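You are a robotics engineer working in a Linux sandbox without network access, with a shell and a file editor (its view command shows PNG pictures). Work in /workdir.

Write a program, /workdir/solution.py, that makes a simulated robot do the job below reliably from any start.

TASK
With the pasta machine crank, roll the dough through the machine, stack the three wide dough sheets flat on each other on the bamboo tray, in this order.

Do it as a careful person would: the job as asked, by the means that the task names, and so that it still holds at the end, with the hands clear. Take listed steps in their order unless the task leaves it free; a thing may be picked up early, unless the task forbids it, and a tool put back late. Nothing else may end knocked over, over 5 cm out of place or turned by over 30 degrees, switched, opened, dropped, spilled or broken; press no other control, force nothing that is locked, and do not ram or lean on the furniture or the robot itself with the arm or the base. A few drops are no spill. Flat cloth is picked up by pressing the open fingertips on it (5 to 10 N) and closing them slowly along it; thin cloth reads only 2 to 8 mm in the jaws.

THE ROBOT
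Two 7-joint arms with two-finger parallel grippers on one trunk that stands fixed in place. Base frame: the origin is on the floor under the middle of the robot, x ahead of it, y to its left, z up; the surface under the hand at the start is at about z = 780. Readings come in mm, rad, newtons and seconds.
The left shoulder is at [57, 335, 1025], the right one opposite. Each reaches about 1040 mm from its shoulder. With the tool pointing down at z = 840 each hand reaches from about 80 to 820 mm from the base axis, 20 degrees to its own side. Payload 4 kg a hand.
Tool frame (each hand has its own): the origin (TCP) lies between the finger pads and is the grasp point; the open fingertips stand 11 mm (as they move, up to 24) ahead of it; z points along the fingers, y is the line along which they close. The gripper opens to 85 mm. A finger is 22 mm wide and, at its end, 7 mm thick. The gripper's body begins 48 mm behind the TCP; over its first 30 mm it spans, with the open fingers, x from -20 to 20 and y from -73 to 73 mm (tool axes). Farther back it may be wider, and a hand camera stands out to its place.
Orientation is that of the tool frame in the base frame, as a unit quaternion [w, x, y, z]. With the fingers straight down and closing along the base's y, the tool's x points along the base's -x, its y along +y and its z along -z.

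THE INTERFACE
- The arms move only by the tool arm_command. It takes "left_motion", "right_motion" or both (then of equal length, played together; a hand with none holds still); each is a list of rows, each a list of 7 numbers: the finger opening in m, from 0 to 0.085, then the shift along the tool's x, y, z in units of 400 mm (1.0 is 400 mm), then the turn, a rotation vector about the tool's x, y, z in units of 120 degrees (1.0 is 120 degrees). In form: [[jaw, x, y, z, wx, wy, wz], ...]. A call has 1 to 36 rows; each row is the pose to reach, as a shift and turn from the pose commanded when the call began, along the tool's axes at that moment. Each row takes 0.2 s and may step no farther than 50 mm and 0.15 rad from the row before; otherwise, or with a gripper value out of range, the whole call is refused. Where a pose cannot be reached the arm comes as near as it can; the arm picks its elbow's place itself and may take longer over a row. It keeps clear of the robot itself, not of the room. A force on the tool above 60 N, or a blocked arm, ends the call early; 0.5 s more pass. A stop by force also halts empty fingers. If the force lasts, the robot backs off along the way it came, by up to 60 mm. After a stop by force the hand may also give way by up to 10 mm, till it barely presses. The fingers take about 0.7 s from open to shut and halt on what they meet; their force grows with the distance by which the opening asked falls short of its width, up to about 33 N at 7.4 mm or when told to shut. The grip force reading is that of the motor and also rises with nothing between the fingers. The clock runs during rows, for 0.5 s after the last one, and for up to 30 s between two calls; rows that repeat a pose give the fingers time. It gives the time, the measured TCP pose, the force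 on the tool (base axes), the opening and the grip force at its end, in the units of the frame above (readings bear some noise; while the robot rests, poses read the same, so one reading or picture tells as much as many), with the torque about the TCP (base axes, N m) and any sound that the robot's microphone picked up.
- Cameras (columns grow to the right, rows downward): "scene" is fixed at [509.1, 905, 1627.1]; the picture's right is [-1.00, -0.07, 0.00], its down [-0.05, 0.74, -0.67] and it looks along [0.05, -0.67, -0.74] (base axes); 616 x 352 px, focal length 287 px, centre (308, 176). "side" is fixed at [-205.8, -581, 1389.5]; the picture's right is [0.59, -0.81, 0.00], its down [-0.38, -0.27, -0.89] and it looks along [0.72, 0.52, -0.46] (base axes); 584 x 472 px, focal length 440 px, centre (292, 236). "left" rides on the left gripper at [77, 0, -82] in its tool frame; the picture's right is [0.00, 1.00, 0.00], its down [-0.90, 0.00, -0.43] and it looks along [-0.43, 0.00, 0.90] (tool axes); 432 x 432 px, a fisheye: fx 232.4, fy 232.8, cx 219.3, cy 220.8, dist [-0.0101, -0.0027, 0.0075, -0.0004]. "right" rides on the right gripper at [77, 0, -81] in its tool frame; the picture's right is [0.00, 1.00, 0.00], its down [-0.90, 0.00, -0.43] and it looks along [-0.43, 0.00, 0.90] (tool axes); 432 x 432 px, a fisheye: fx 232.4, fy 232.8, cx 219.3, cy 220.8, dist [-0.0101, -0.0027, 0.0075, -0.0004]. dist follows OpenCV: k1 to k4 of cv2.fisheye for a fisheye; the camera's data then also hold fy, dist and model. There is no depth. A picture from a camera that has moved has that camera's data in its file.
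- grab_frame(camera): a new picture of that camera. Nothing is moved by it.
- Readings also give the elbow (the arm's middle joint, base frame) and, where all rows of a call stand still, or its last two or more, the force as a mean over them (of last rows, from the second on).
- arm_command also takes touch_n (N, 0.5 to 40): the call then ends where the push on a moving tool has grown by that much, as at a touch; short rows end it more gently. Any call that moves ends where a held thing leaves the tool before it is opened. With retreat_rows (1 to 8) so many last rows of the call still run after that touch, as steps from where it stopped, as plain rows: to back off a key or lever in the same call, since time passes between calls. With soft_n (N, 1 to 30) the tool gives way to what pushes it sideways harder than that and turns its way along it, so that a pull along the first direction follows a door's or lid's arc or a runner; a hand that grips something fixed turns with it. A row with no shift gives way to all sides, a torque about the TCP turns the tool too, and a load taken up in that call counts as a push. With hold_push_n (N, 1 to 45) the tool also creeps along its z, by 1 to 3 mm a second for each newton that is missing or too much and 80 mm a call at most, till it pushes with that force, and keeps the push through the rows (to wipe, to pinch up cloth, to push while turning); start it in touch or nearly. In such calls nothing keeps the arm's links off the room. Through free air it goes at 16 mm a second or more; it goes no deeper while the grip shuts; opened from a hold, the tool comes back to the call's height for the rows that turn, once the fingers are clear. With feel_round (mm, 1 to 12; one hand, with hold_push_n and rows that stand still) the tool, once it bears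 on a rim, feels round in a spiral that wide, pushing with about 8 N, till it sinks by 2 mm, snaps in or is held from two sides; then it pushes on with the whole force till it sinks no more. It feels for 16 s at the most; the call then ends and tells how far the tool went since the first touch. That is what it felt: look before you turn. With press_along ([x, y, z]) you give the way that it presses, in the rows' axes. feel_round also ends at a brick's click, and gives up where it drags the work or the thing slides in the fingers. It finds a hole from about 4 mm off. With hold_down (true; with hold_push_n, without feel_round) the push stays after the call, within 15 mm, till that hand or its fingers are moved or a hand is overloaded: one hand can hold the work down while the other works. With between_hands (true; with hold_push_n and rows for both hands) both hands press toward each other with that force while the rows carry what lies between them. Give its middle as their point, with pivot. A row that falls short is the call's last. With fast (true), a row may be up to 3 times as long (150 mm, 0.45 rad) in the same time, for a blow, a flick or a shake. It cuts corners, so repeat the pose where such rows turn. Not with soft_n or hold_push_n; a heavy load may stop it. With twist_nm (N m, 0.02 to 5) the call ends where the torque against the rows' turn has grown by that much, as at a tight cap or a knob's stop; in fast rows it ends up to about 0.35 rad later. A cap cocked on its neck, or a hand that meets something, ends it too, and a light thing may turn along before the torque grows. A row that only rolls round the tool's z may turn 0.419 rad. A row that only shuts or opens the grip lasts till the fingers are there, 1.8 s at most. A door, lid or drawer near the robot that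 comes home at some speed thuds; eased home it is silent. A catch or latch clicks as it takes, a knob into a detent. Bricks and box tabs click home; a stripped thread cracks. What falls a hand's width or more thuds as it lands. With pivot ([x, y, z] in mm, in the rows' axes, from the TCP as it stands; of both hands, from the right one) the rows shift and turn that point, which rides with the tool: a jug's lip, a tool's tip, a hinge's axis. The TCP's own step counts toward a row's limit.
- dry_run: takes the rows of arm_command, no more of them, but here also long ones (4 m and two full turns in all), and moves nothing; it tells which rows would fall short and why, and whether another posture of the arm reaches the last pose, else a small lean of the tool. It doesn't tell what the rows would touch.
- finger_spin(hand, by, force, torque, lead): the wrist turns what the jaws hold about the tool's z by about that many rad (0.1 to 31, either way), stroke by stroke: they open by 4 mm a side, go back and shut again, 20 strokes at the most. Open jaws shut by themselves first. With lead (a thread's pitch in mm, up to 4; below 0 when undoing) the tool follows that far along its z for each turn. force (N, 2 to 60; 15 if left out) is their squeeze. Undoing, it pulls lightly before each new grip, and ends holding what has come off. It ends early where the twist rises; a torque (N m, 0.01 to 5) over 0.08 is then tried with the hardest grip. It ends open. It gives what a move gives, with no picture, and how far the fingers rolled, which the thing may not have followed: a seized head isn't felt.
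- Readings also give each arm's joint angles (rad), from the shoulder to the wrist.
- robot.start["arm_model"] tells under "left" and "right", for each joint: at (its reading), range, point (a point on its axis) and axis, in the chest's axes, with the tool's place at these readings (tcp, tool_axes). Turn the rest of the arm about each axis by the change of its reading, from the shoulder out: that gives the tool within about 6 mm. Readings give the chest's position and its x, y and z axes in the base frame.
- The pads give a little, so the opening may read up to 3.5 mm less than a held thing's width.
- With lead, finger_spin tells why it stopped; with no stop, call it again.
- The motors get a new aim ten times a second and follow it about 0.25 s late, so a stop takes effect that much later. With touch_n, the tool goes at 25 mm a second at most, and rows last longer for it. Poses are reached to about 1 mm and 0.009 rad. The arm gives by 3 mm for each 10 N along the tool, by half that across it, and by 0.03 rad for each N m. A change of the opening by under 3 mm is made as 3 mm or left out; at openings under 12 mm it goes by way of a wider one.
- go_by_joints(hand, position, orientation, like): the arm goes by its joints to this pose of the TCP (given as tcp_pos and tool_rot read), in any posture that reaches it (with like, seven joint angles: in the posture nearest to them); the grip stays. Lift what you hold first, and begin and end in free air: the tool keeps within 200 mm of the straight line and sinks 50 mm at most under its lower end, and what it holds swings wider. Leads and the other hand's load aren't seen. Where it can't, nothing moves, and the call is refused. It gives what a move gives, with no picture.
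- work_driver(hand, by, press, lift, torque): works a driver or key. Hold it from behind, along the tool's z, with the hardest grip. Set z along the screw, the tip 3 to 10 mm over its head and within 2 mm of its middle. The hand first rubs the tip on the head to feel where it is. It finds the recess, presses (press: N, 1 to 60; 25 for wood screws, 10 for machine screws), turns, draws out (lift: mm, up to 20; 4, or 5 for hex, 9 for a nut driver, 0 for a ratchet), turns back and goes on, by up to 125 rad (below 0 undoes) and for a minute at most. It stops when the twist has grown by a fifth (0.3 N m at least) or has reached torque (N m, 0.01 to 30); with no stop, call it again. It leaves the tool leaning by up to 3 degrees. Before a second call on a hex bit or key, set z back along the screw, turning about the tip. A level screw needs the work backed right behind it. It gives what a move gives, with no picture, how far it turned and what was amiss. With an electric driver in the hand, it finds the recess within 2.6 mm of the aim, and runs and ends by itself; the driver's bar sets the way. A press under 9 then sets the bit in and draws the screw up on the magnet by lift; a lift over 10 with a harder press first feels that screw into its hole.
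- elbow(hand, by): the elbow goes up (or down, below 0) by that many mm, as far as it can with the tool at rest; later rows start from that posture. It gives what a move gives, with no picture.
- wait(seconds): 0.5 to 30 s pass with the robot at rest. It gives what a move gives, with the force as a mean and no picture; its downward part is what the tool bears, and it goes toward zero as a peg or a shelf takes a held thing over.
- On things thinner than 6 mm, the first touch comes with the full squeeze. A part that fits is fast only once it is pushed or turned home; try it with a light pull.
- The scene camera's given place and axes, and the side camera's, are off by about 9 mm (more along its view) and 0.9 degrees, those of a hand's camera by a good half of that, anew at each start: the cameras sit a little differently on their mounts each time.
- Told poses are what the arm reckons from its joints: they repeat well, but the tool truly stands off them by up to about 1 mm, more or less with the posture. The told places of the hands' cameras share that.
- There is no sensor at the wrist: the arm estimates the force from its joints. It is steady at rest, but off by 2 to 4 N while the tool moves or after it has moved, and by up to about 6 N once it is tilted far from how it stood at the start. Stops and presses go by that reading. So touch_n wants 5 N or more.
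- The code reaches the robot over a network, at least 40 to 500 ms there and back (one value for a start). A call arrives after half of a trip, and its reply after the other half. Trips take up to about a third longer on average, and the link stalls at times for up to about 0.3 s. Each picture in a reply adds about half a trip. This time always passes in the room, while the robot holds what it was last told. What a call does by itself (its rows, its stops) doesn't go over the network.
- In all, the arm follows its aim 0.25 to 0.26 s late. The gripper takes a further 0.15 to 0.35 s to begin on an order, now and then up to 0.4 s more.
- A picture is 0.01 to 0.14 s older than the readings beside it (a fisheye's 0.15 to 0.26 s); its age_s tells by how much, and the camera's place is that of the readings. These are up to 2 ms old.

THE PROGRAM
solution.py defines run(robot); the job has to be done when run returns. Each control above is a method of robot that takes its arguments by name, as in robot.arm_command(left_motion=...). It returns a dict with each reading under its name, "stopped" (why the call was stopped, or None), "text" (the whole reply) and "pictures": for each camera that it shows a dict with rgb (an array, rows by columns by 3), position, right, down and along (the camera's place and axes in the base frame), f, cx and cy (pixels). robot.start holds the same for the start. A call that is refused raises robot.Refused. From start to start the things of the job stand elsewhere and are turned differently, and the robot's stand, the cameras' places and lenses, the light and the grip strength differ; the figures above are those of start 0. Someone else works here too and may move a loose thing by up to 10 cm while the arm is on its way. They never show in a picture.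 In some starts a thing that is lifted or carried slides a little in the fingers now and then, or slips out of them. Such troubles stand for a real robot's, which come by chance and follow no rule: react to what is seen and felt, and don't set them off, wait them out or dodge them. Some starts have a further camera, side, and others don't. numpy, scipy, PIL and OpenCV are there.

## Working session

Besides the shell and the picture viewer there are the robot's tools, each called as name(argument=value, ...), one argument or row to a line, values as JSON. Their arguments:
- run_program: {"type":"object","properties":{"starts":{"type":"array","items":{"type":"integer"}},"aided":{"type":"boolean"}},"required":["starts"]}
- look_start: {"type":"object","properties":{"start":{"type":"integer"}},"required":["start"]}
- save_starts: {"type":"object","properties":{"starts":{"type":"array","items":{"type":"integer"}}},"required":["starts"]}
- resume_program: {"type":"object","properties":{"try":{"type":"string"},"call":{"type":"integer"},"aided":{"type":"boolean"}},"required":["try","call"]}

Start 0 reads:
time: 0.0
left_tcp_pos: [332.0, 547.3, 1102.3]
left_tool_rot: [-0.002, 0.0, 1.0, -0.002]
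left_wrist_force: [0.0, 0.0, 0.0]
left_moment: [0.0, 0.0, 0.0]
left_grip_width: 85.2
left_grasp_force: 0.1
left_joint angles: [-0.517, 0.084, 0.18, 1.59, -0.016, 1.475, -2.445]
left_elbow: [89.1, 353.0, 1444.1]
right_tcp_pos: [407.2, -214.0, 1092.3]
right_tool_rot: [0.001, 0.0, 1.0, 0.0]
right_wrist_force: [0.0, 0.0, 0.0]
right_moment: [0.0, 0.0, 0.0]
right_grip_width: 85.2
right_grasp_force: 0.0
right_joint angles: [-0.609, 0.353, -1.29, 1.545, 0.34, 1.499, 2.454]
right_elbow: [168.1, -418.0, 1422.0]
chest position: [-0.1, 0.0, 1024.8]
chest axes: [[1.0, -0.0002, 0.0], [0.0002, 1.0, 0.0], [0.0, 0.0, 1.0]]
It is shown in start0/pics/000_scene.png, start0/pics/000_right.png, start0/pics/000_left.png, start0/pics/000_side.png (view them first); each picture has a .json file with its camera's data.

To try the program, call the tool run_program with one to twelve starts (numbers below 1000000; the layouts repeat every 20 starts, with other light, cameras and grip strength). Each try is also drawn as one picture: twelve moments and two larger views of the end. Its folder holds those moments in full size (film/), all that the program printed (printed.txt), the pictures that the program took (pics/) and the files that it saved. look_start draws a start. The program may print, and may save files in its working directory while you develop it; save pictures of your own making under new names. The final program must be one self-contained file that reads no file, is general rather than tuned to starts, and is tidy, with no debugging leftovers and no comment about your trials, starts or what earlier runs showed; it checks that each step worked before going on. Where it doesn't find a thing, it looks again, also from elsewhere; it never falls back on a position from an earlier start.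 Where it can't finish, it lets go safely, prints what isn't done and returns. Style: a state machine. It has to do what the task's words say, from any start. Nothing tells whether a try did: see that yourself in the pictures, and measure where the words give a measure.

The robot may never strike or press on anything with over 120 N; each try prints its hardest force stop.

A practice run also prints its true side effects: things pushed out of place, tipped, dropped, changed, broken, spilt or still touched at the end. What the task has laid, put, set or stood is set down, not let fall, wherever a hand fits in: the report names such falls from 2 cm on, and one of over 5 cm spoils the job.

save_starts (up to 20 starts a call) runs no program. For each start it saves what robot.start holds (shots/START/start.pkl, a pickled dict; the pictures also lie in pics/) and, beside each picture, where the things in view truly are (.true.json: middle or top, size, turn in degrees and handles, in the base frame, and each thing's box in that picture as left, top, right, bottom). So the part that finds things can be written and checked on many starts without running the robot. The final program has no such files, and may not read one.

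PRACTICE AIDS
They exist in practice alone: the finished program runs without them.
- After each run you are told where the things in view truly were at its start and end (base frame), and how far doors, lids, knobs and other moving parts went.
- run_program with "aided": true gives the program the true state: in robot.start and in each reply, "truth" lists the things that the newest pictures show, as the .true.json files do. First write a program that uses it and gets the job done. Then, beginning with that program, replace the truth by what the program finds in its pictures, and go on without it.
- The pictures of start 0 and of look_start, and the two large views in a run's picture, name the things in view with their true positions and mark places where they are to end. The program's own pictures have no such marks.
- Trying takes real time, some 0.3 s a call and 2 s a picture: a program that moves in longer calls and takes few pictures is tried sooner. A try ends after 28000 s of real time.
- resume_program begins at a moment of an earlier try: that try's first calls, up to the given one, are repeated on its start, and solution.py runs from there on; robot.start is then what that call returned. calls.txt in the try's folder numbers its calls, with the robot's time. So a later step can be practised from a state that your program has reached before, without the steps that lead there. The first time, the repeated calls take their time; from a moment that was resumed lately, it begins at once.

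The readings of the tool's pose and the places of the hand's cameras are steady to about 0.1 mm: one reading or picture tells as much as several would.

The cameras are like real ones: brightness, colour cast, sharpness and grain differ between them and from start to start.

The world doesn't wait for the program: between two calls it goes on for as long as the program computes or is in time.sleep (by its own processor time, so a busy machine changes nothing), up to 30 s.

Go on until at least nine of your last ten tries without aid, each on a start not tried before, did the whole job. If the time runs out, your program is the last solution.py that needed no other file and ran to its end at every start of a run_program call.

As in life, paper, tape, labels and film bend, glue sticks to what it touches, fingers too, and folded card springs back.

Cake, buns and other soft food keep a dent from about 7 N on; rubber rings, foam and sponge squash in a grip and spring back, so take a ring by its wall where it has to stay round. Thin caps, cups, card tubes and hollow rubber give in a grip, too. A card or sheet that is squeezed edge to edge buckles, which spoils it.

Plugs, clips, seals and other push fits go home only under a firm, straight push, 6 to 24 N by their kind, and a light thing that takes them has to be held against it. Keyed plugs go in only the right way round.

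```bash
cd /workdir; ls -laR . | head -50; cat start0/pics/*.json; nproc; free -g; python3 -V
```

```text
.:
total 16
drwxr-xr-x  4 agent agent 4096 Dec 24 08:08 .
drwxr-xr-x 22 root  root  4096 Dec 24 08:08 ..
drwxr-xr-x  2 agent agent 4096 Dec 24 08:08 pics
drwxr-xr-x  3 agent agent 4096 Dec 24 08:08 start0

./pics:
total 8
drwxr-xr-x 2 agent agent 4096 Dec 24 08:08 .
drwxr-xr-x 4 agent agent 4096 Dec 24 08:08 ..

./start0:
total 12
drwxr-xr-x 3 agent agent 4096 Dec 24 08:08 .
drwxr-xr-x 4 agent agent 4096 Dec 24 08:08 ..
drwxr-xr-x 2 agent agent 4096 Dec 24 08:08 pics

./start0/pics:
total 1296
drwxr-xr-x 2 agent agent   4096 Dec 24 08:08 .
drwxr-xr-x 3 agent agent   4096 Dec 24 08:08 ..
-rw-r--r-- 1 agent agent    272 Jan  1  1970 000_left.json
-rw-r--r-- 1 agent agent 260745 Jan  1  1970 000_left.png
-rw-r--r-- 1 agent agent    272 Jan  1  1970 000_right.json
-rw-r--r-- 1 agent agent 305581 Jan  1  1970 000_right.png
-rw-r--r-- 1 agent agent    197 Jan  1  1970 000_scene.json
-rw-r--r-- 1 agent agent 323833 Jan  1  1970 000_scene.png
-rw-r--r-- 1 agent agent    198 Jan  1  1970 000_side.json
-rw-r--r-- 1 agent agent 404116 Jan  1  1970 000_side.png
{"position": [255.5, 547.4, 1183.0], "right": [0.0009, 1.0, -0.0041], "down": [0.9042, 0.0009, 0.4273], "along": [0.4273, -0.0041, -0.9042], "f": 232.4, "cx": 219.3, "cy": 220.8, "fy": 232.8, "dist": [-0.0101, -0.0027, 0.0075, -0.0004], "model": "fisheye", "age_s": 0.234}{"position": [330.2, -213.3, 1173.2], "right": [0.0014, 1.0, -0.0006], "down": [0.9019, -0.0011, 0.432], "along": [0.432, -0.0012, -0.9019], "f": 232.4, "cx": 219.3, "cy": 220.8, "fy": 232.8, "dist": [-0.0101, -0.0027, 0.0075, -0.0004], "model": "fisheye", "age_s": 0.168}{"position": [509.1, 905.0, 1627.1], "right": [-0.9974, -0.0727, 0.0], "down": [-0.0542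, 0.7428, -0.6673], "along": [0.0485, -0.6655, -0.7448], "f": 287.2, "cx": 308.0, "cy": 176.0, "age_s": 0.042}{"position": [-205.8, -581.0, 1389.5], "right": [0.5896, -0.8077, 0.0], "down": [-0.3752, -0.2739, -0.8856], "along": [0.7153, 0.5221, -0.4645], "f": 440.5, "cx": 292.0, "cy": 236.0, "age_s": 0.065}2
               total        used        free      shared  buff/cache   available
Mem:               3           0           3           0           0           3
Swap:              0           0           0
Python 3.13.15
```

View /workdir/start0/pics/000_scene.png

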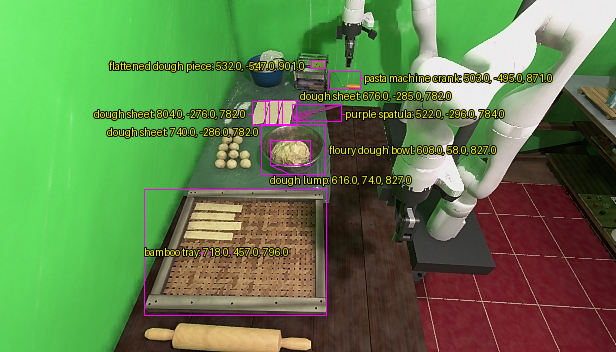

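View /workdir/start0/pics/000_side.png

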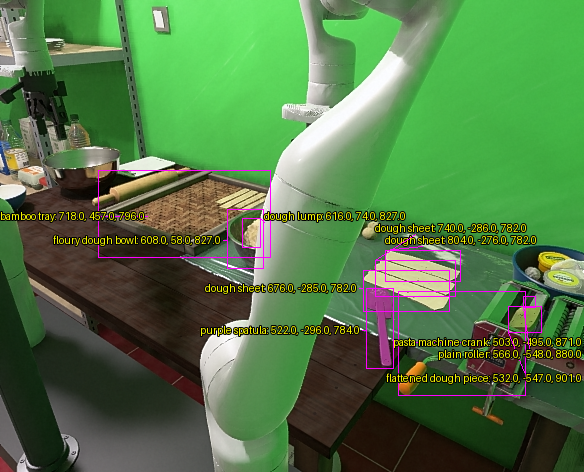

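View /workdir/start0/pics/000_left.png

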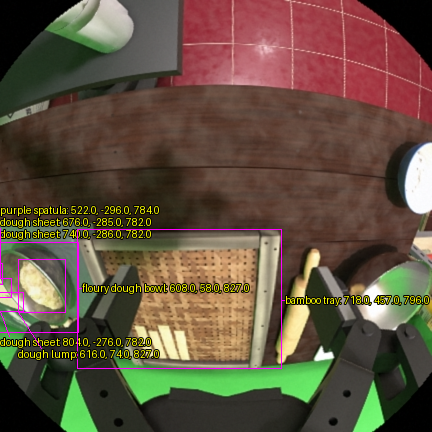

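View /workdir/start0/pics/000_right.png

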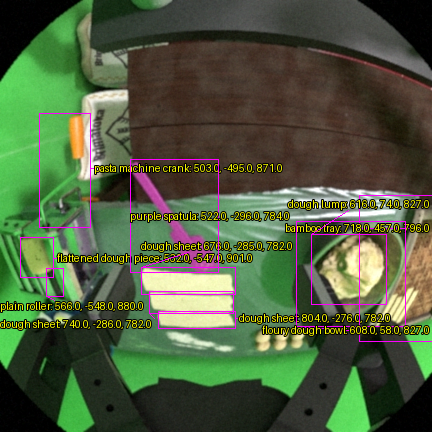

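save_starts(
  starts=[0,1,2,3,4,5,6,7,8,9,10,11,12,13,14,15,16,17,18,19],
)

```text
shots/0: start.pkl, pics/000_scene.true.json, pics/000_right.true.json, pics/000_left.true.json, pics/000_side.true.json
shots/1: start.pkl, pics/000_scene.true.json, pics/000_right.true.json, pics/000_left.true.json, pics/000_side.true.json
shots/2: start.pkl, pics/000_scene.true.json, pics/000_right.true.json, pics/000_left.true.json, pics/000_side.true.json
shots/3: start.pkl, pics/000_scene.true.json, pics/000_right.true.json, pics/000_left.true.json, pics/000_side.true.json
shots/4: start.pkl, pics/000_scene.true.json, pics/000_right.true.json, pics/000_left.true.json, pics/000_side.true.json
shots/5: start.pkl, pics/000_scene.true.json, pics/000_right.true.json, pics/000_left.true.json, pics/000_side.true.json
shots/6: start.pkl, pics/000_scene.true.json, pics/000_right.true.json, pics/000_left.true.json, pics/000_side.true.json
shots/7: start.pkl, pics/000_scene.true.json, pics/000_right.true.json, pics/000_left.true.json, pics/000_side.true.json
shots/8: start.pkl, pics/000_scene.true.json, pics/000_right.true.json, pics/000_left.true.json, pics/000_side.true.json
shots/9: start.pkl, pics/000_scene.true.json, pics/000_right.true.json, pics/000_left.true.json, pics/000_side.true.json
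shots/10: start.pkl, pics/000_scene.true.json, pics/000_right.true.json, pics/000_left.true.json, pics/000_side.true.json
shots/11: start.pkl, pics/000_scene.true.json, pics/000_right.true.json, pics/000_left.true.json, pics/000_side.true.json
shots/12: start.pkl, pics/000_scene.true.json, pics/000_right.true.json, pics/000_left.true.json, pics/000_side.true.json
shots/13: start.pkl, pics/000_scene.true.json, pics/000_right.true.json, pics/000_left.true.json, pics/000_side.true.json
shots/14: start.pkl, pics/000_scene.true.json, pics/000_right.true.json, pics/000_left.true.json, pics/000_side.true.json
shots/15: start.pkl, pics/000_scene.true.json, pics/000_right.true.json, pics/000_left.true.json, pics/000_side.true.json
shots/16: start.pkl, pics/000_scene.true.json, pics/000_right.true.json, pics/000_left.true.json, pics/000_side.true.json
shots/17: start.pkl, pics/000_scene.true.json, pics/000_right.true.json, pics/000_left.true.json, pics/000_side.true.json
shots/18: start.pkl, pics/000_scene.true.json, pics/000_right.true.json, pics/000_left.true.json, pics/000_side.true.json
shots/19: start.pkl, pics/000_scene.true.json, pics/000_right.true.json, pics/000_left.true.json, pics/000_side.true.json
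```

```bash
cd /workdir; ls shots/0/pics shots/1/pics; for c in scene right side left; do cat shots/0/pics/000_$c.true.json; echo; done; python3 -c "
import pickle
d=pickle.load(open('shots/0/start.pkl','rb'))
for k,v in d.items():
    if k!='pictures': print(k,v)
for k,v in d['pictures'].items(): print(k,{a:(b if a!='rgb' else b.shape) for a,b in v.items()})
"; pip list 2>/dev/null
```

```text
shots/0/pics:
000_left.json
000_left.png
000_left.true.json
000_right.json
000_right.png
000_right.true.json
000_scene.json
000_scene.png
000_scene.true.json
000_side.json
000_side.png
000_side.true.json

shots/1/pics:
000_left.json
000_left.png
000_left.true.json
000_right.json
000_right.png
000_right.true.json
000_scene.json
000_scene.png
000_scene.true.json
000_side.json
000_side.png
000_side.true.json
{"time_s": 0.0, "things": [{"name": "pasta machine crank", "centre": [503.0, -495.0, 871.0], "handles": [[343.0, -431.0, 848.0]], "moves": "turns", "axis": [1.0, -0.05, 0.0], "pivot": [567.0, -519.0, 880.0], "now": -0.0, "shut_open": [0.0, 360.0], "box": [328, 71, 360, 89]}, {"name": "flattened dough piece", "centre": [532.0, -547.0, 901.0], "corners": [[567.0, -531.0, 885.0], [498.0, -528.0, 889.0], [495.0, -563.0, 909.0], [564.0, -567.0, 911.0]], "top_z": 916.0, "box": [311, 60, 325, 68]}, {"name": "dough sheet", "centre": [804.0, -276.0, 782.0], "corners": [[832.0, -367.0, 782.0], [824.0, -171.0, 782.0], [779.0, -185.0, 781.0], [774.0, -359.0, 782.0]], "top_z": 783.0, "box": [252, 101, 269, 125]}, {"name": "dough sheet", "centre": [740.0, -286.0, 782.0], "corners": [[766.0, -372.0, 781.0], [767.0, -182.0, 781.0], [723.0, -180.0, 781.0], [708.0, -372.0, 781.0]], "top_z": 783.0, "box": [265, 100, 282, 125]}, {"name": "dough sheet", "centre": [676.0, -285.0, 782.0], "corners":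 [[703.0, -182.0, 781.0], [649.0, -191.0, 781.0], [636.0, -373.0, 782.0], [702.0, -380.0, 781.0]], "top_z": 783.0, "box": [278, 100, 296, 125]}, {"name": "bamboo tray", "centre": [718.0, 457.0, 796.0], "size": [420.0, 490.0, 32.0], "yaw": -88.0, "tilt": 0, "foot_top_z": [780.0, 812.0], "box": [144, 189, 326, 315]}, {"name": "purple spatula", "centre": [522.0, -296.0, 784.0], "size": [266.0, 60.0, 8.0], "yaw": -151.0, "tilt": 0, "foot_top_z": [780.0, 788.0], "box": [292, 104, 341, 121]}, {"name": "plain roller", "centre": [566.0, -548.0, 880.0], "moves": "turns", "axis": [-1.0, 0.05, 0.0], "pivot": [566.0, -548.0, 880.0], "now": -0.0, "shut_open": [0.0, 360.0]}, {"name": "floury dough bowl", "centre": [608.0, 58.0, 827.0], "size": [252.0, 248.0, 94.0], "yaw": -90.0, "tilt": 0, "foot_top_z": [780.0, 875.0], "box": [261, 124, 325, 174]}, {"name": "dough lump", "centre": [616.0, 74.0, 827.0], "corners": [[698.0, 72.0, 829.0], [602.0, 155.0, 822.0], [543.0, 51.0, 809.0], [634.0, -14.0, 820.0]], "top_z": 893.0, "box": [270, 140, 310, 165]}]}
{"time_s": 0.0, "things": [{"name": "pasta machine crank", "centre": [503.0, -495.0, 871.0], "handles": [[343.0, -431.0, 848.0]], "moves": "turns", "axis": [1.0, -0.05, 0.0], "pivot": [567.0, -519.0, 880.0], "now": -0.0, "shut_open": [0.0, 360.0], "box": [39, 113, 90, 227]}, {"name": "flattened dough piece", "centre": [532.0, -547.0, 901.0], "corners": [[567.0, -531.0, 885.0], [498.0, -528.0, 889.0], [495.0, -563.0, 909.0], [564.0, -567.0, 911.0]], "top_z": 916.0, "box": [20, 237, 53, 277]}, {"name": "dough sheet", "centre": [804.0, -276.0, 782.0], "corners": [[832.0, -367.0, 782.0], [824.0, -171.0, 782.0], [779.0, -185.0, 781.0], [774.0, -359.0, 782.0]], "top_z": 783.0, "box": [158, 311, 235, 328]}, {"name": "dough sheet", "centre": [740.0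, -286.0, 782.0], "corners": [[766.0, -372.0, 781.0], [767.0, -182.0, 781.0], [723.0, -180.0, 781.0], [708.0, -372.0, 781.0]], "top_z": 783.0, "box": [149, 291, 233, 313]}, {"name": "dough sheet", "centre": [676.0, -285.0, 782.0], "corners": [[703.0, -182.0, 781.0], [649.0, -191.0, 781.0], [636.0, -373.0, 782.0], [702.0, -380.0, 781.0]], "top_z": 783.0, "box": [141, 267, 235, 294]}, {"name": "bamboo tray", "centre": [718.0, 457.0, 796.0], "size": [420.0, 490.0, 32.0], "yaw": -88.0, "tilt": 0, "foot_top_z": [780.0, 812.0], "box": [359, 195, 482, 341]}, {"name": "purple spatula", "centre": [522.0, -296.0, 784.0], "size": [266.0, 60.0, 8.0], "yaw": -151.0, "tilt": 0, "foot_top_z": [780.0, 788.0], "box": [130, 159, 218, 272]}, {"name": "plain roller", "centre": [566.0, -548.0, 880.0], "moves": "turns", "axis": [-1.0, 0.05, 0.0], "pivot": [566.0, -548.0, 880.0], "now": -0.0, "shut_open": [0.0, 360.0], "box": [46, 268, 63, 296]}, {"name": "floury dough bowl", "centre": [608.0, 58.0, 827.0], "size": [252.0, 248.0, 94.0], "yaw": -90.0, "tilt": 0, "foot_top_z": [780.0, 875.0], "box": [296, 221, 405, 326]}, {"name": "dough lump", "centre": [616.0, 74.0, 827.0], "corners": [[698.0, 72.0, 829.0], [602.0, 155.0, 822.0], [543.0, 51.0, 809.0], [634.0, -14.0, 820.0]], "top_z": 893.0, "box": [311, 234, 386, 304]}]}
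{"time_s": 0.0, "things": [{"name": "pasta machine crank", "centre": [503.0, -495.0, 871.0], "handles": [[343.0, -431.0, 848.0]], "moves": "turns", "axis": [1.0, -0.05, 0.0], "pivot": [567.0, -519.0, 880.0], "now": -0.0, "shut_open": [0.0, 360.0], "box": [398, 291, 525, 395]}, {"name": "flattened dough piece", "centre": [532.0, -547.0, 901.0], "corners": [[567.0, -531.0, 885.0], [498.0, -528.0, 889.0], [495.0, -563.0, 909.0], [564.0, -567.0, 911.0]], "top_z": 916.0, "box": [508, 306, 541, 332]}, {"name": "dough sheet", "centre": [804.0, -276.0, 782.0], "corners": [[832.0, -367.0, 782.0], [824.0, -171.0, 782.0], [779.0, -185.0, 781.0], [774.0, -359.0, 782.0]], "top_z": 783.0, "box": [385, 250, 460, 281]}, {"name": "dough sheet", "centre": [740.0, -286.0, 782.0], "corners": [[766.0, -372.0, 781.0], [767.0, -182.0, 781.0], [723.0, -180.0, 781.0], [708.0, -372.0, 781.0]], "top_z": 783.0, "box": [375, 260, 455, 296]}, {"name": "dough sheet", "centre": [676.0, -285.0, 782.0], "corners": [[703.0, -182.0, 781.0], [649.0, -191.0, 781.0], [636.0, -373.0, 782.0], [702.0, -380.0, 781.0]], "top_z": 783.0, "box": [363, 270, 449, 311]}, {"name": "bamboo tray", "centre": [718.0, 457.0, 796.0], "size": [420.0, 490.0, 32.0], "yaw": -88.0, "tilt": 0, "foot_top_z": [780.0, 812.0], "box": [98, 170, 270, 257]}, {"name": "purple spatula", "centre": [522.0, -296.0, 784.0], "size": [266.0, 60.0, 8.0], "yaw": -151.0, "tilt": 0, "foot_top_z": [780.0, 788.0], "box": [366, 288, 393, 368]}, {"name": "plain roller", "centre": [566.0, -548.0, 880.0], "moves": "turns", "axis": [-1.0, 0.05, 0.0], "pivot": [566.0, -548.0, 880.0], "now": -0.0, "shut_open": [0.0, 360.0], "box": [523, 296, 535, 307]}, {"name": "floury dough bowl", "centre": [608.0, 58.0, 827.0], "size": [252.0, 248.0, 94.0], "yaw": -90.0, "tilt":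 0, "foot_top_z": [780.0, 875.0], "box": [227, 209, 263, 268]}, {"name": "dough lump", "centre": [616.0, 74.0, 827.0], "corners": [[698.0, 72.0, 829.0], [602.0, 155.0, 822.0], [543.0, 51.0, 809.0], [634.0, -14.0, 820.0]], "top_z": 893.0, "box": [242, 218, 260, 247]}]}
{"time_s": 0.0, "things": [{"name": "pasta machine crank", "centre": [503.0, -495.0, 871.0], "handles": [[343.0, -431.0, 848.0]], "moves": "turns", "axis": [1.0, -0.05, 0.0], "pivot": [567.0, -519.0, 880.0], "now": -0.0, "shut_open": [0.0, 360.0]}, {"name": "flattened dough piece", "centre": [532.0, -547.0, 901.0], "corners": [[567.0, -531.0, 885.0], [498.0, -528.0, 889.0], [495.0, -563.0, 909.0], [564.0, -567.0, 911.0]], "top_z": 916.0}, {"name": "dough sheet", "centre": [804.0, -276.0, 782.0], "corners": [[832.0, -367.0, 782.0], [824.0, -171.0, 782.0], [779.0, -185.0, 781.0], [774.0, -359.0, 782.0]], "top_z": 783.0, "box": [-5, 292, 23, 311]}, {"name": "dough sheet", "centre": [740.0, -286.0, 782.0], "corners": [[766.0, -372.0, 781.0], [767.0, -182.0, 781.0], [723.0, -180.0, 781.0], [708.0, -372.0, 781.0]], "top_z": 783.0, "box": [-13, 278, 11, 297]}, {"name": "dough sheet", "centre": [676.0, -285.0, 782.0], "corners": [[703.0, -182.0, 781.0], [649.0, -191.0, 781.0], [636.0, -373.0, 782.0], [702.0, -380.0, 781.0]], "top_z": 783.0, "box": [-21, 263, 2, 284]}, {"name": "bamboo tray", "centre": [718.0, 457.0, 796.0], "size": [420.0, 490.0, 32.0], "yaw": -88.0, "tilt": 0, "foot_top_z": [780.0, 812.0], "box": [77, 229, 281, 368]}, {"name": "purple spatula", "centre": [522.0, -296.0, 784.0], "size": [266.0, 60.0, 8.0], "yaw": -151.0, "tilt": 0, "foot_top_z": [780.0, 788.0], "box": [-43, 204, -3, 270]}, {"name": "plain roller", "centre": [566.0, -548.0, 880.0], "moves": "turns", "axis": [-1.0, 0.05, 0.0], "pivot":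 [566.0, -548.0, 880.0], "now": -0.0, "shut_open": [0.0, 360.0]}, {"name": "floury dough bowl", "centre": [608.0, 58.0, 827.0], "size": [252.0, 248.0, 94.0], "yaw": -90.0, "tilt": 0, "foot_top_z": [780.0, 875.0], "box": [-5, 242, 78, 332]}, {"name": "dough lump", "centre": [616.0, 74.0, 827.0], "corners": [[698.0, 72.0, 829.0], [602.0, 155.0, 822.0], [543.0, 51.0, 809.0], [634.0, -14.0, 820.0]], "top_z": 893.0, "box": [18, 259, 65, 312]}]}
stopped None
text time: 0.0
left_tcp_pos: [332.0, 547.3, 1102.3]
left_tool_rot: [-0.002, 0.0, 1.0, -0.002]
left_wrist_force: [0.0, 0.0, 0.0]
left_moment: [0.0, 0.0, 0.0]
left_grip_width: 85.2
left_grasp_force: 0.1
left_joint angles: [-0.517, 0.084, 0.18, 1.59, -0.016, 1.475, -2.445]
left_elbow: [89.1, 353.0, 1444.1]
right_tcp_pos: [407.2, -214.0, 1092.3]
right_tool_rot: [0.001, 0.0, 1.0, 0.0]
right_wrist_force: [0.0, 0.0, 0.0]
right_moment: [0.0, 0.0, 0.0]
right_grip_width: 85.2
right_grasp_force: 0.0
right_joint angles: [-0.609, 0.353, -1.29, 1.545, 0.34, 1.499, 2.454]
right_elbow: [168.1, -418.0, 1422.0]
chest position: [-0.1, 0.0, 1024.8]
chest axes: [[1.0, -0.0002, 0.0], [0.0002, 1.0, 0.0], [0.0, 0.0, 1.0]]
time 0.0
left_tcp_pos [332.0, 547.3, 1102.3]
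left_tool_rot [-0.002, 0.0, 1.0, -0.002]
left_wrist_force [0.0, 0.0, 0.0]
left_moment [0.0, 0.0, 0.0]
left_grip_width 85.2
left_grasp_force 0.1
left_joint angles [-0.517, 0.084, 0.18, 1.59, -0.016, 1.475, -2.445]
left_elbow [89.1, 353.0, 1444.1]
right_tcp_pos [407.2, -214.0, 1092.3]
right_tool_rot [0.001, 0.0, 1.0, 0.0]
right_wrist_force [0.0, 0.0, 0.0]
right_moment [0.0, 0.0, 0.0]
right_grip_width 85.2
right_grasp_force 0.0
right_joint angles [-0.609, 0.353, -1.29, 1.545, 0.34, 1.499, 2.454]
right_elbow [168.1, -418.0, 1422.0]
chest position [-0.1, 0.0, 1024.8]
chest axes [[1.0, -0.0002, 0.0], [0.0002, 1.0, 0.0], [0.0, 0.0, 1.0]]
arm_model {'left': {'at': [-0.51644, 0.08465, 0.18029, 1.58947, -0.01571, 1.47463, -2.44468], 'range': [[-3.05433, 3.05433], [-2.19911, 2.19911], [-3.05433, 3.05433], [0.03491, 2.53073], [-3.05433, 3.05433], [-2.04204, 2.04204], [-3.05433, 3.05433]], 'point': [[60.0, 330.0, -128.4], [57.3, 334.7, 0.0], [69.7, 349.0, 209.6], [89.2, 352.9, 419.2], [252.2, 481.2, 397.9], [333.1, 548.7, 387.1], [332.5, 547.9, 219.6]], 'axis': [[0.0, 0.0, -1.0], [-0.4938, 0.8696, 0.0], [0.0734, 0.0417, 0.9964], [-0.6411, 0.7673, 0.0151], [0.7624, 0.639, -0.1017], [-0.6424, 0.7664, -0.0004], [-0.0041, -0.004, -1.0]], 'slides': [False, False, False, False, False, False, False], 'tcp': [331.9, 547.3, 77.6], 'tool_axes': [[-1.0, -0.0007, 0.0041], [-0.0008, 1.0, -0.004], [-0.0041, -0.004, -1.0]]}, 'right': {'at': [-0.60964, 0.35186, -1.28997, 1.54479, 0.33947, 1.49889, 2.45341], 'range': [[-3.05433, 3.05433], [-2.19911, 2.19911], [-3.05433, 3.05433], [0.03491, 2.53073], [-3.05433, 3.05433], [-2.04204, 2.04204], [-3.05433, 3.05433]], 'point': [[60.0, -330.0, -128.4], [56.9, -334.4, 0.0], [112.7, -381.1, 197.5], [168.4, -417.9, 397.1], [325.3, -281.1, 384.4], [406.8, -213.9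, 376.9], [406.9, -213.8, 209.4]], 'axis': [[0.0, 0.0, 1.0], [0.5725, 0.8199, 0.0], [-0.2825, 0.1973, -0.9388], [-0.5809, 0.7436, 0.3311], [-0.7704, -0.6335, 0.0711], [-0.6352, 0.7723, -0.0012], [-0.0013, 0.0005, 1.0]], 'slides': [False, False, False, False, False, False, False], 'tcp': [407.1, -213.9, 67.4], 'tool_axes': [[-1.0, -0.0001, -0.0013], [-0.0001, 1.0, -0.0005], [0.0013, -0.0005, -1.0]]}}
scene {'position': array([ 509.1,  905. , 1627.1]), 'right': array([-0.9974, -0.0727,  0.    ]), 'down': array([-0.0542,  0.7428, -0.6673]), 'along': array([ 0.0485, -0.6655, -0.7448]), 'f': 287.2, 'cx': 308.0, 'cy': 176.0, 'age_s': 0.042, 'rgb': (352, 616, 3)}
right {'position': array([ 330.2, -213.3, 1173.2]), 'right': array([ 1.4e-03,  1.0e+00, -6.0e-04]), 'down': array([ 0.9019, -0.0011,  0.432 ]), 'along': array([ 0.432 , -0.0012, -0.9019]), 'f': 232.4, 'cx': 219.3, 'cy': 220.8, 'fy': 232.8, 'dist': array([-0.0101, -0.0027,  0.0075, -0.0004]), 'model': 'fisheye', 'age_s': 0.168, 'rgb': (432, 432, 3)}
left {'position': array([ 255.5,  547.4, 1183. ]), 'right': array([ 9.0e-04,  1.0e+00, -4.1e-03]), 'down': array([9.042e-01, 9.000e-04, 4.273e-01]), 'along': array([ 0.4273, -0.0041, -0.9042]), 'f': 232.4, 'cx': 219.3, 'cy': 220.8, 'fy': 232.8, 'dist': array([-0.0101, -0.0027,  0.0075, -0.0004]), 'model': 'fisheye', 'age_s': 0.234, 'rgb': (432, 432, 3)}
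side {'position': array([-205.8, -581. , 1389.5]), 'right': array([ 0.5896, -0.8077,  0.    ]), 'down': array([-0.3752, -0.2739, -0.8856]), 'along': array([ 0.7153,  0.5221, -0.4645]), 'f': 440.5, 'cx': 292.0, 'cy': 236.0, 'age_s': 0.065, 'rgb': (472, 584, 3)}
```

```bash
cd /workdir; mkdir -p dev; cat > dev/summ.py <<'E'
import json,pickle,glob,numpy as np
for s in range(20):
    th={}
    seen=[]
    for c in ['scene','right','left','side']:
        for t in json.load(open(f'shots/{s}/pics/000_{c}.true.json'))['things']:
            k=(t['name'],tuple(t['centre']))
            th[k]=t
    d=pickle.load(open(f'shots/{s}/start.pkl','rb'))
    print('==',s,list(d['pictures']),d['left_tcp_pos'],d['right_tcp_pos'],d['chest position'], d['pictures']['scene']['position'],d['pictures']['scene']['rgb'].shape,d['pictures']['right']['f'])
    for k,t in sorted(th.items()):
        t={a:b for a,b in t.items() if a not in('box','name','moves','shut_open','tilt')}
        if k[0] in('dough lump',): continue
        print('  ',k[0],' '.join(f'{a}={np.array(b).tolist() if a=="axis" else np.array(b).round().astype(int).tolist()}' for a,b in t.items()))
E
python3 dev/summ.py | head -150
```

```text
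== 0 ['scene', 'right', 'left', 'side'] [332.0, 547.3, 1102.3] [407.2, -214.0, 1092.3] [-0.1, 0.0, 1024.8] [ 509.1  905.  1627.1] (352, 616, 3) 232.4
   bamboo tray centre=[718, 457, 796] size=[420, 490, 32] yaw=-88 foot_top_z=[780, 812]
   dough sheet centre=[676, -285, 782] corners=[[703, -182, 781], [649, -191, 781], [636, -373, 782], [702, -380, 781]] top_z=783
   dough sheet centre=[740, -286, 782] corners=[[766, -372, 781], [767, -182, 781], [723, -180, 781], [708, -372, 781]] top_z=783
   dough sheet centre=[804, -276, 782] corners=[[832, -367, 782], [824, -171, 782], [779, -185, 781], [774, -359, 782]] top_z=783
   flattened dough piece centre=[532, -547, 901] corners=[[567, -531, 885], [498, -528, 889], [495, -563, 909], [564, -567, 911]] top_z=916
   floury dough bowl centre=[608, 58, 827] size=[252, 248, 94] yaw=-90 foot_top_z=[780, 875]
   pasta machine crank centre=[503, -495, 871] handles=[[343, -431, 848]] axis=[1.0, -0.05, 0.0] pivot=[567, -519, 880] now=0
   plain roller centre=[566, -548, 880] axis=[-1.0, 0.05, 0.0] pivot=[566, -548, 880] now=0
   purple spatula centre=[522, -296, 784] size=[266, 60, 8] yaw=-151 foot_top_z=[780, 788]
== 1 ['scene', 'right', 'left', 'side'] [446.8, 108.1, 1048.5] [393.5, -238.2, 1131.4] [-0.0, 0.0, 1024.8] [ 853.5  739.2 1732.3] (352, 616, 3) 232.4
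   bamboo tray centre=[636, 440, 796] size=[420, 490, 32] yaw=-83 foot_top_z=[780, 812]
   dough ball centre=[797, 105, 797] corners=[[818, 111, 796], [792, 125, 797], [776, 103, 794], [803, 85, 797]] top_z=815
   dough ball centre=[811, 57, 797] corners=[[830, 69, 798], [797, 73, 794], [795, 44, 794], [822, 39, 798]] top_z=815
   dough sheet centre=[676, -285, 782] corners=[[703, -182, 781], [649, -191, 781], [636, -373, 782], [702, -380, 781]] top_z=783
   dough sheet centre=[740, -286, 782] corners=[[766, -372, 781], [767, -182, 781], [723, -180, 781], [708, -372, 781]] top_z=783
   dough sheet centre=[804, -276, 782] corners=[[832, -367, 782], [824, -171, 782], [779, -185, 781], [774, -359, 782]] top_z=783
   flattened dough piece centre=[532, -547, 901] corners=[[567, -531, 885], [498, -528, 889], [495, -563, 909], [564, -567, 911]] top_z=916
   floury dough bowl centre=[608, 58, 827] size=[252, 248, 94] yaw=-90 foot_top_z=[780, 875]
   pasta machine crank centre=[503, -495, 871] handles=[[343, -431, 848]] axis=[1.0, -0.05, 0.0] pivot=[567, -519, 880] now=0
   plain roller centre=[566, -548, 880] axis=[-1.0, 0.05, 0.0] pivot=[566, -548, 880] now=0
   purple spatula centre=[522, -296, 784] size=[266, 60, 8] yaw=-151 foot_top_z=[780, 788]
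== 2 ['scene', 'right', 'left', 'side'] [447.0, 107.6, 1077.4] [488.0, -239.5, 1039.5] [0.0, -0.2, 1024.7] [ 228.5  967.8 1504.8] (352, 616, 3) 232.4
   bamboo tray centre=[645, 463, 796] size=[420, 490, 32] yaw=-94 foot_top_z=[780, 812]
   dough ball centre=[797, 105, 797] corners=[[818, 111, 796], [792, 125, 797], [776, 103, 794], [803, 85, 797]] top_z=815
   dough sheet centre=[676, -285, 782] corners=[[703, -182, 781], [649, -191, 781], [636, -373, 782], [702, -380, 781]] top_z=783
   dough sheet centre=[740, -286, 782] corners=[[766, -372, 781], [767, -182, 781], [723, -180, 781], [708, -372, 781]] top_z=783
   dough sheet centre=[804, -276, 782] corners=[[832, -367, 782], [824, -171, 782], [779, -185, 781], [774, -359, 782]] top_z=783
   flattened dough piece centre=[532, -547, 901] corners=[[567, -531, 885], [498, -528, 889], [495, -563, 909], [564, -567, 911]] top_z=916
   floury dough bowl centre=[608, 58, 827] size=[252, 248, 94] yaw=-90 foot_top_z=[780, 875]
   left fine noodle roller centre=[561, -635, 887] axis=[1.0, -0.05, 0.0] pivot=[561, -635, 887] now=0
   left wide noodle roller centre=[563, -600, 887] axis=[1.0, -0.05, 0.0] pivot=[563, -600, 887] now=0
   pasta machine crank centre=[503, -495, 871] handles=[[343, -431, 848]] axis=[1.0, -0.05, 0.0] pivot=[567, -519, 880] now=0
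   plain roller centre=[566, -548, 880] axis=[-1.0, 0.05, 0.0] pivot=[566, -548, 880] now=0
   purple spatula centre=[522, -296, 784] size=[266, 60, 8] yaw=-151 foot_top_z=[780, 788]
   right fine noodle roller centre=[560, -652, 887] axis=[-1.0, 0.05, 0.0] pivot=[560, -652, 887] now=0
   right wide noodle roller centre=[562, -617, 887] axis=[-1.0, 0.05, 0.0] pivot=[562, -617, 887] now=0
   thickness dial centre=[668, -536, 880] handles=[[669, -537, 880]] axis=[1.0, -0.05, 0.0] pivot=[654, -536, 880] now=45
== 3 ['scene', 'right', 'left', 'side'] [417.8, 191.6, 1125.4] [404.7, -218.5, 1104.1] [-0.1, -0.1, 1024.7] [ 867.9  808.3 1721.7] (352, 616, 3) 232.4
   bamboo tray centre=[727, 509, 796] size=[420, 490, 32] yaw=-92 foot_top_z=[780, 812]
   dough sheet centre=[676, -235, 782] corners=[[703, -132, 781], [649, -141, 781], [636, -323, 782], [702, -330, 781]] top_z=783
   dough sheet centre=[740, -236, 782] corners=[[766, -322, 781], [767, -132, 781], [723, -130, 781], [708, -322, 781]] top_z=783
   dough sheet centre=[804, -226, 782] corners=[[832, -317, 782], [824, -121, 782], [779, -135, 781], [774, -309, 782]] top_z=783
   flattened dough piece centre=[532, -497, 901] corners=[[567, -481, 885], [498, -478, 889], [495, -513, 909], [564, -517, 911]] top_z=916
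   floury dough bowl centre=[608, 108, 827] size=[252, 248, 94] yaw=-90 foot_top_z=[780, 875]
   pasta machine crank centre=[503, -445, 871] handles=[[343, -381, 848]] axis=[1.0, -0.05, 0.0] pivot=[567, -469, 880] now=0
   plain roller centre=[566, -498, 880] axis=[-1.0, 0.05, 0.0] pivot=[566, -498, 880] now=0
   purple spatula centre=[522, -246, 784] size=[266, 60, 8] yaw=-151 foot_top_z=[780, 788]
   right wide noodle roller centre=[562, -567, 887] axis=[-1.0, 0.05, 0.0] pivot=[562, -567, 887] now=0
   thickness dial centre=[668, -486, 880] handles=[[669, -487, 880]] axis=[1.0, -0.05, 0.0] pivot=[654, -486, 880] now=45
== 4 ['scene', 'right', 'left', 'side'] [435.6, 148.2, 1108.3] [477.8, -258.8, 1039.9] [-0.2, -0.0, 1024.8] [ 490.1  976.7 1519.2] (352, 616, 3) 232.4
   bamboo tray centre=[722, 445, 796] size=[420, 490, 32] yaw=-85 foot_top_z=[780, 812]
   dough sheet centre=[676, -285, 782] corners=[[703, -182, 781], [649, -191, 781], [636, -373, 782], [702, -380, 781]] top_z=783
   dough sheet centre=[740, -286, 782] corners=[[766, -372, 781], [767, -182, 781], [723, -180, 781], [708, -372, 781]] top_z=783
   dough sheet centre=[804, -276, 782] corners=[[832, -367, 782], [824, -171, 782], [779, -185, 781], [774, -359, 782]] top_z=783
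   flattened dough piece centre=[532, -547, 901] corners=[[567, -531, 885], [498, -528, 889], [495, -563, 909], [564, -567, 911]] top_z=916
   floury dough bowl centre=[608, 58, 827] size=[252, 248, 94] yaw=-90 foot_top_z=[780, 875]
   left fine noodle roller centre=[561, -635, 887] axis=[1.0, -0.05, 0.0] pivot=[561, -635, 887] now=0
   left wide noodle roller centre=[563, -600, 887] axis=[1.0, -0.05, 0.0] pivot=[563, -600, 887] now=0
   pasta machine crank centre=[503, -495, 871] handles=[[343, -431, 848]] axis=[1.0, -0.05, 0.0] pivot=[567, -519, 880] now=0
   plain roller centre=[566, -548, 880] axis=[-1.0, 0.05, 0.0] pivot=[566, -548, 880] now=0
   purple spatula centre=[522, -296, 784] size=[266, 60, 8] yaw=-151 foot_top_z=[780, 788]
   right fine noodle roller centre=[560, -652, 887] axis=[-1.0, 0.05, 0.0] pivot=[560, -652, 887] now=0
   right wide noodle roller centre=[562, -617, 887] axis=[-1.0, 0.05, 0.0] pivot=[562, -617, 887] now=0
   thickness dial centre=[668, -536, 880] handles=[[669, -537, 880]] axis=[1.0, -0.05, 0.0] pivot=[654, -536, 880] now=45
== 5 ['scene', 'right', 'left', 'side'] [452.8, 79.7, 1111.8] [495.6, -457.6, 1068.1] [-0.0, 0.1, 1024.6] [ 799.9  781.3 1580.7] (352, 616, 3) 232.4
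   baking powder lid centre=[750, -685, 884] size=[71, 71, 10] yaw=100 foot_top_z=[879, 889]
   bamboo tray centre=[678, 338, 796] size=[420, 490, 32] yaw=-87 foot_top_z=[780, 812]
   dough sheet centre=[676, -385, 782] corners=[[703, -282, 781], [649, -291, 781], [636, -473, 782], [702, -480, 781]] top_z=783
   dough sheet centre=[740, -386, 782] corners=[[766, -472, 781], [767, -282, 781], [723, -280, 781], [708, -472, 781]] top_z=783
   dough sheet centre=[804, -376, 782] corners=[[832, -467, 782], [824, -271, 782], [779, -285, 781], [774, -459, 782]] top_z=783
   flattened dough piece centre=[532, -647, 901] corners=[[567, -631, 885], [498, -628, 889], [495, -663, 909], [564, -667, 911]] top_z=916
   floury dough bowl centre=[608, -42, 827] size=[252, 248, 94] yaw=-90 foot_top_z=[780, 875]
   left fine noodle roller centre=[561, -735, 887] axis=[1.0, -0.05, 0.0] pivot=[561, -735, 887] now=0
   left wide noodle roller centre=[563, -700, 887] axis=[1.0, -0.05, 0.0] pivot=[563, -700, 887] now=0
   pasta machine crank centre=[503, -595, 871] handles=[[343, -531, 848]] axis=[1.0, -0.05, 0.0] pivot=[567, -619, 880] now=0
   plain roller centre=[566, -648, 880] axis=[-1.0, 0.05, 0.0] pivot=[566, -648, 880] now=0
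   purple spatula centre=[522, -396, 784] size=[266, 60, 8] yaw=-151 foot_top_z=[780, 788]
   right fine noodle roller centre=[560, -752, 887] axis=[-1.0, 0.05, 0.0] pivot=[560, -752, 887] now=0
   right wide noodle roller centre=[562, -717, 887] axis=[-1.0, 0.05, 0.0] pivot=[562, -717, 887] now=0
   thickness dial centre=[668, -636, 880] handles=[[669, -637, 880]] axis=[1.0, -0.05, 0.0] pivot=[654, -636, 880] now=45
== 6 ['scene', 'right', 'left', 'side'] [512.7, 180.2, 1041.9] [501.5, -209.1, 1040.4] [0.1, -0.1, 1024.8] [ 742.3  633.8 1836.1] (352, 616, 3) 232.4
   bamboo tray centre=[599, 461, 796] size=[420, 490, 32] yaw=-89 foot_top_z=[780, 812]
   dough ball centre=[797, 105, 797] corners=[[818, 111, 796], [792, 125, 797], [776, 103, 794], [803, 85, 797]] top_z=815
   dough ball centre=[811, 57, 797] corners=[[830, 69, 798], [797, 73, 794], [795, 44, 794], [822, 39, 798]] top_z=815
   dough sheet centre=[676, -285, 782] corners=[[703, -182, 781], [649, -191, 781], [636, -373, 782], [702, -380, 781]] top_z=783
   dough sheet centre=[740, -286, 782] corners=[[766, -372, 781], [767, -182, 781], [723, -180, 781], [708, -372, 781]] top_z=783
   dough sheet centre=[804, -276, 782] corners=[[832, -367, 782], [824, -171, 782], [779, -185, 781], [774, -359, 782]] top_z=783
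   flattened dough piece centre=[532, -547, 901] corners=[[567, -531, 885], [498, -528, 889], [495, -563, 909], [564, -567, 911]] top_z=916
   floury dough bowl centre=[608, 58, 827] size=[252, 248, 94] yaw=-90 foot_top_z=[780, 875]
   pasta machine crank centre=[503, -495, 871] handles=[[343, -431, 848]] axis=[1.0, -0.05, 0.0] pivot=[567, -519, 880] now=0
   plain roller centre=[566, -548, 880] axis=[-1.0, 0.05, 0.0] pivot=[566, -548, 880] now=0
   purple spatula centre=[522, -296, 784] size=[266, 60, 8] yaw=-151 foot_top_z=[780, 788]
   rested dough strip centre=[722, 398, 791] corners=[[811, 385, 791], [810, 416, 791], [633, 411, 790], [634, 380, 791]] top_z=791 own_corners=[[633, 411, 790], [634, 380, 791], [811, 385, 791], [810, 416, 791]] lies_open=1
   rested dough strip centre=[727, 322, 791] corners=[[810, 305, 790], [810, 334, 791], [644, 339, 791], [644, 310, 791]] top_z=791 own_corners=[[644, 339, 791], [644, 310, 791], [810, 305, 790], [810, 334, 791]] lies_open=1
   rested dough strip centre=[738, 360, 791] corners=[[812, 348, 790], [812, 373, 790], [663, 372, 790], [664, 347, 790]] top_z=791 own_corners=[[663, 372, 790], [664, 347, 790], [812, 348, 790], [812, 373, 790]] lies_open=1
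   thickness dial centre=[668, -536, 880] handles=[[669, -537, 880]] axis=[1.0, -0.05, 0.0] pivot=[654, -536, 880] now=45
== 7 ['scene', 'right', 'left', 'side'] [441.1, 130.2, 1121.1] [426.4, -172.0, 1079.9] [0.1, 0.0, 1024.7] [ 212.1 1330.2 1651.3] (352, 616, 3) 232.4
   bamboo tray centre=[678, 508, 796] size=[420, 490, 32] yaw=-87 foot_top_z=[780, 812]
   dough sheet centre=[676, -235, 782] corners=[[703, -131, 781], [649, -141, 781], [636, -323, 782], [702, -330, 781]] top_z=783
   dough sheet centre=[740, -235, 782] corners=[[766, -322, 781], [767, -132, 781], [723, -130, 781], [708, -321, 781]] top_z=783
   dough sheet centre=[804, -226, 782] corners=[[832, -317, 782], [824, -120, 782], [779, -135, 781], [775, -309, 782]] top_z=783
   flattened dough piece centre=[532, -497, 901] corners=[[567, -481, 885], [498, -478, 889], [495, -513, 909], [564, -517, 911]] top_z=916
   floury dough bowl centre=[608, 108, 827] size=[252, 248, 94] yaw=-90 foot_top_z=[780, 875]
   left wide noodle roller centre=[563, -549, 887] axis=[1.0, -0.05, 0.0] pivot=[563, -549, 887] now=0
   pasta machine crank centre=[503, -445, 871] handles=[[344, -381, 848]] axis=[1.0, -0.05, 0.0] pivot=[567, -469, 880] now=0
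   plain roller centre=[566, -498, 880] axis=[-1.0, 0.05, 0.0] pivot=[566, -498, 880] now=0
   purple spatula centre=[522, -246, 784] size=[266, 60, 8] yaw=-151 foot_top_z=[780, 788]
   thickness dial centre=[668, -486, 880] handles=[[669, -486, 880]] axis=[1.0, -0.05, 0.0] pivot=[654, -486, 880] now=45
== 8 ['scene', 'right', 'left', 'side'] [434.4, 150.8, 1115.9] [410.1, -206.4, 1103.3] [0.2, -0.1, 1024.9] [ 880.   795.6 1714. ] (352, 616, 3) 232.4
   bamboo tray centre=[708, 492, 796] size=[420, 490, 32] yaw=-85 foot_top_z=[780, 812]
   dough sheet centre=[676, -235, 782] corners=[[703, -132, 781], [649, -141, 781], [636, -323, 782], [702, -330, 781]] top_z=783
   dough sheet centre=[740, -236, 782] corners=[[766, -322, 781], [767, -132, 781], [723, -130, 781], [708, -322, 781]] top_z=783
   dough sheet centre=[804, -226, 782] corners=[[832, -317, 782], [824, -121, 782], [779, -135, 781], [774, -309, 782]] top_z=783
   flattened dough piece centre=[532, -497, 901] corners=[[567, -481, 885], [498, -478, 889], [495, -513, 909], [564, -517, 911]] top_z=916
   floury dough bowl centre=[608, 108, 827] size=[252, 248, 94] yaw=-90 foot_top_z=[780, 875]
   pasta machine crank centre=[503, -445, 871] handles=[[343, -381, 848]] axis=[1.0, -0.05, 0.0] pivot=[567, -469, 880] now=0
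   plain roller centre=[566, -498, 880] axis=[-1.0, 0.05, 0.0] pivot=[566, -498, 880] now=0
   purple spatula centre=[522, -246, 784] size=[266, 60, 8] yaw=-151 foot_top_z=[780, 788]
   right wide noodle roller centre=[562, -567, 887] axis=[-1.0, 0.05, 0.0] pivot=[562, -567, 887] now=0
   thickness dial centre=[668, -486, 880] handles=[[669, -487, 880]] axis=[1.0, -0.05, 0.0] pivot=[654, -486, 880] now=45
== 9 ['scene', 'right', 'left', 'side'] [425.7, 174.0, 1110.3] [416.9, -194.0, 1097.4] [-0.2, 0.1, 1024.6] [ 824.1  699.9 1831.5] (352, 616, 3) 232.4
   bamboo tray centre=[672, 536, 796] size=[420, 490, 32] yaw=-86 foot_top_z=[780, 812]
   dough sheet centre=[676, -185, 782] corners=[[703, -82, 781], [649, -91, 781], [636, -273, 782], [702, -280, 781]] top_z=783
   dough sheet centre=[740, -186, 782] corners=[[766, -272, 781], [767, -82, 781], [723, -80, 781], [708, -272, 781]] top_z=783
   dough sheet centre=[804, -176, 782] corners=[[832, -267, 782], [824, -71, 782], [779, -85, 781], [774, -259, 782]] top_z=783
   flattened dough piece centre=[532, -447, 901] corners=[[567, -431, 885], [498, -428, 889], [495, -463, 909], [564, -467, 911]] top_z=916
   floury dough bowl centre=[608, 158, 827] size=[252, 248, 94] yaw=-90 foot_top_z=[780, 875]
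   left fine noodle roller centre=[561, -535, 887] axis=[1.0, -0.05, 0.0] pivot=[561, -535, 887] now=0
   left wide noodle roller centre=[563, -500, 887] axis=[1.0, -0.05, 0.0] pivot=[563, -500, 887] now=0
   pasta machine crank centre=[503, -395, 871] handles=[[343, -331, 848]] axis=[1.0, -0.05, 0.0] pivot=[567, -419, 880] now=0
   plain roller centre=[566, -448, 880] axis=[-1.0, 0.05, 0.0] pivot=[566, -448, 880] now=0
   purple spatula centre=[522, -196, 784] size=[266, 60, 8] yaw=-151 foot_top_z=[780, 788]
   right fine noodle roller centre=[560, -552, 887] axis=[-1.0, 0.05, 0.0] pivot=[560, -552, 887] now=0
   right wide noodle roller centre=[562, -517, 887] axis=[-1.0, 0.05, 0.0] pivot=[562, -517, 887] now=0
   thickness dial centre=[668, -436, 880] handles=[[669, -437, 880]] axis=[1.0, -0.05, 0.0] pivot=[654, -436, 880] now=45
== 10 ['scene', 'right', 'left', 'side'] [420.8, 185.3, 1120.7] [479.1, -257.0, 1082.3] [-0.0, -0.1, 1024.6] [ 730.9  821.8 1697.9] (352, 616, 3) 232.4
   baking powder lid centre=[750, -535, 884] size=[71, 71, 10] yaw=100 foot_top_z=[879, 889]
   bamboo tray centre=[733, 463, 796] size=[420, 490, 32] yaw=-90 foot_top_z=[780, 812]
   dough sheet centre=[676, -235, 782] corners=[[703, -132, 781], [649, -141, 781], [636, -323, 782], [702, -330, 781]] top_z=783
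   dough sheet centre=[740, -236, 782] corners=[[766, -322, 781], [767, -132, 781], [723, -130, 781], [708, -322, 781]] top_z=783
   dough sheet centre=[804, -226, 782] corners=[[832, -317, 782], [824, -121, 782], [779, -135, 781], [774, -309, 782]] top_z=783
   flattened dough piece centre=[532, -497, 901] corners=[[567, -481, 885], [498, -478, 889], [495, -513, 909], [564, -517, 911]] top_z=916
   floury dough bowl centre=[608, 108, 827] size=[252, 248, 94] yaw=-90 foot_top_z=[780, 875]
   left fine noodle roller centre=[561, -585, 887] axis=[1.0, -0.05, 0.0] pivot=[561, -585, 887] now=0
   left wide noodle roller centre=[563, -550, 887] axis=[1.0, -0.05, 0.0] pivot=[563, -550, 887] now=0
   pasta machine crank centre=[503, -445, 871] handles=[[343, -381, 848]] axis=[1.0, -0.05, 0.0] pivot=[567, -469, 880] now=0
   plain roller centre=[566, -498, 880] axis=[-1.0, 0.05, 0.0] pivot=[566, -498, 880] now=0
   purple spatula centre=[522, -246, 784] size=[266, 60, 8] yaw=-151 foot_top_z=[780, 788]
   right fine noodle roller centre=[560, -602, 887] axis=[-1.0, 0.05, 0.0] pivot=[560, -602, 887] now=0
```

```bash
cd /workdir; cat > dev/mont.py <<'E'
import pickle,numpy as np,cv2
from PIL import Image
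for cam,n in (('scene',3),('right',4)):
    ims=[pickle.load(open(f'shots/{s}/start.pkl','rb'))['pictures'][cam]['rgb'] for s in range(12)]
    h,w=ims[0].shape[:2]
    ims=[cv2.resize(i,(w,h)) for i in ims]
    Image.fromarray(np.vstack([np.hstack(ims[i:i+n]) for i in range(0,12,n)])).save(f'dev/m_{cam}.png')
E
python3 dev/mont.py
```

```text
(no output)
```

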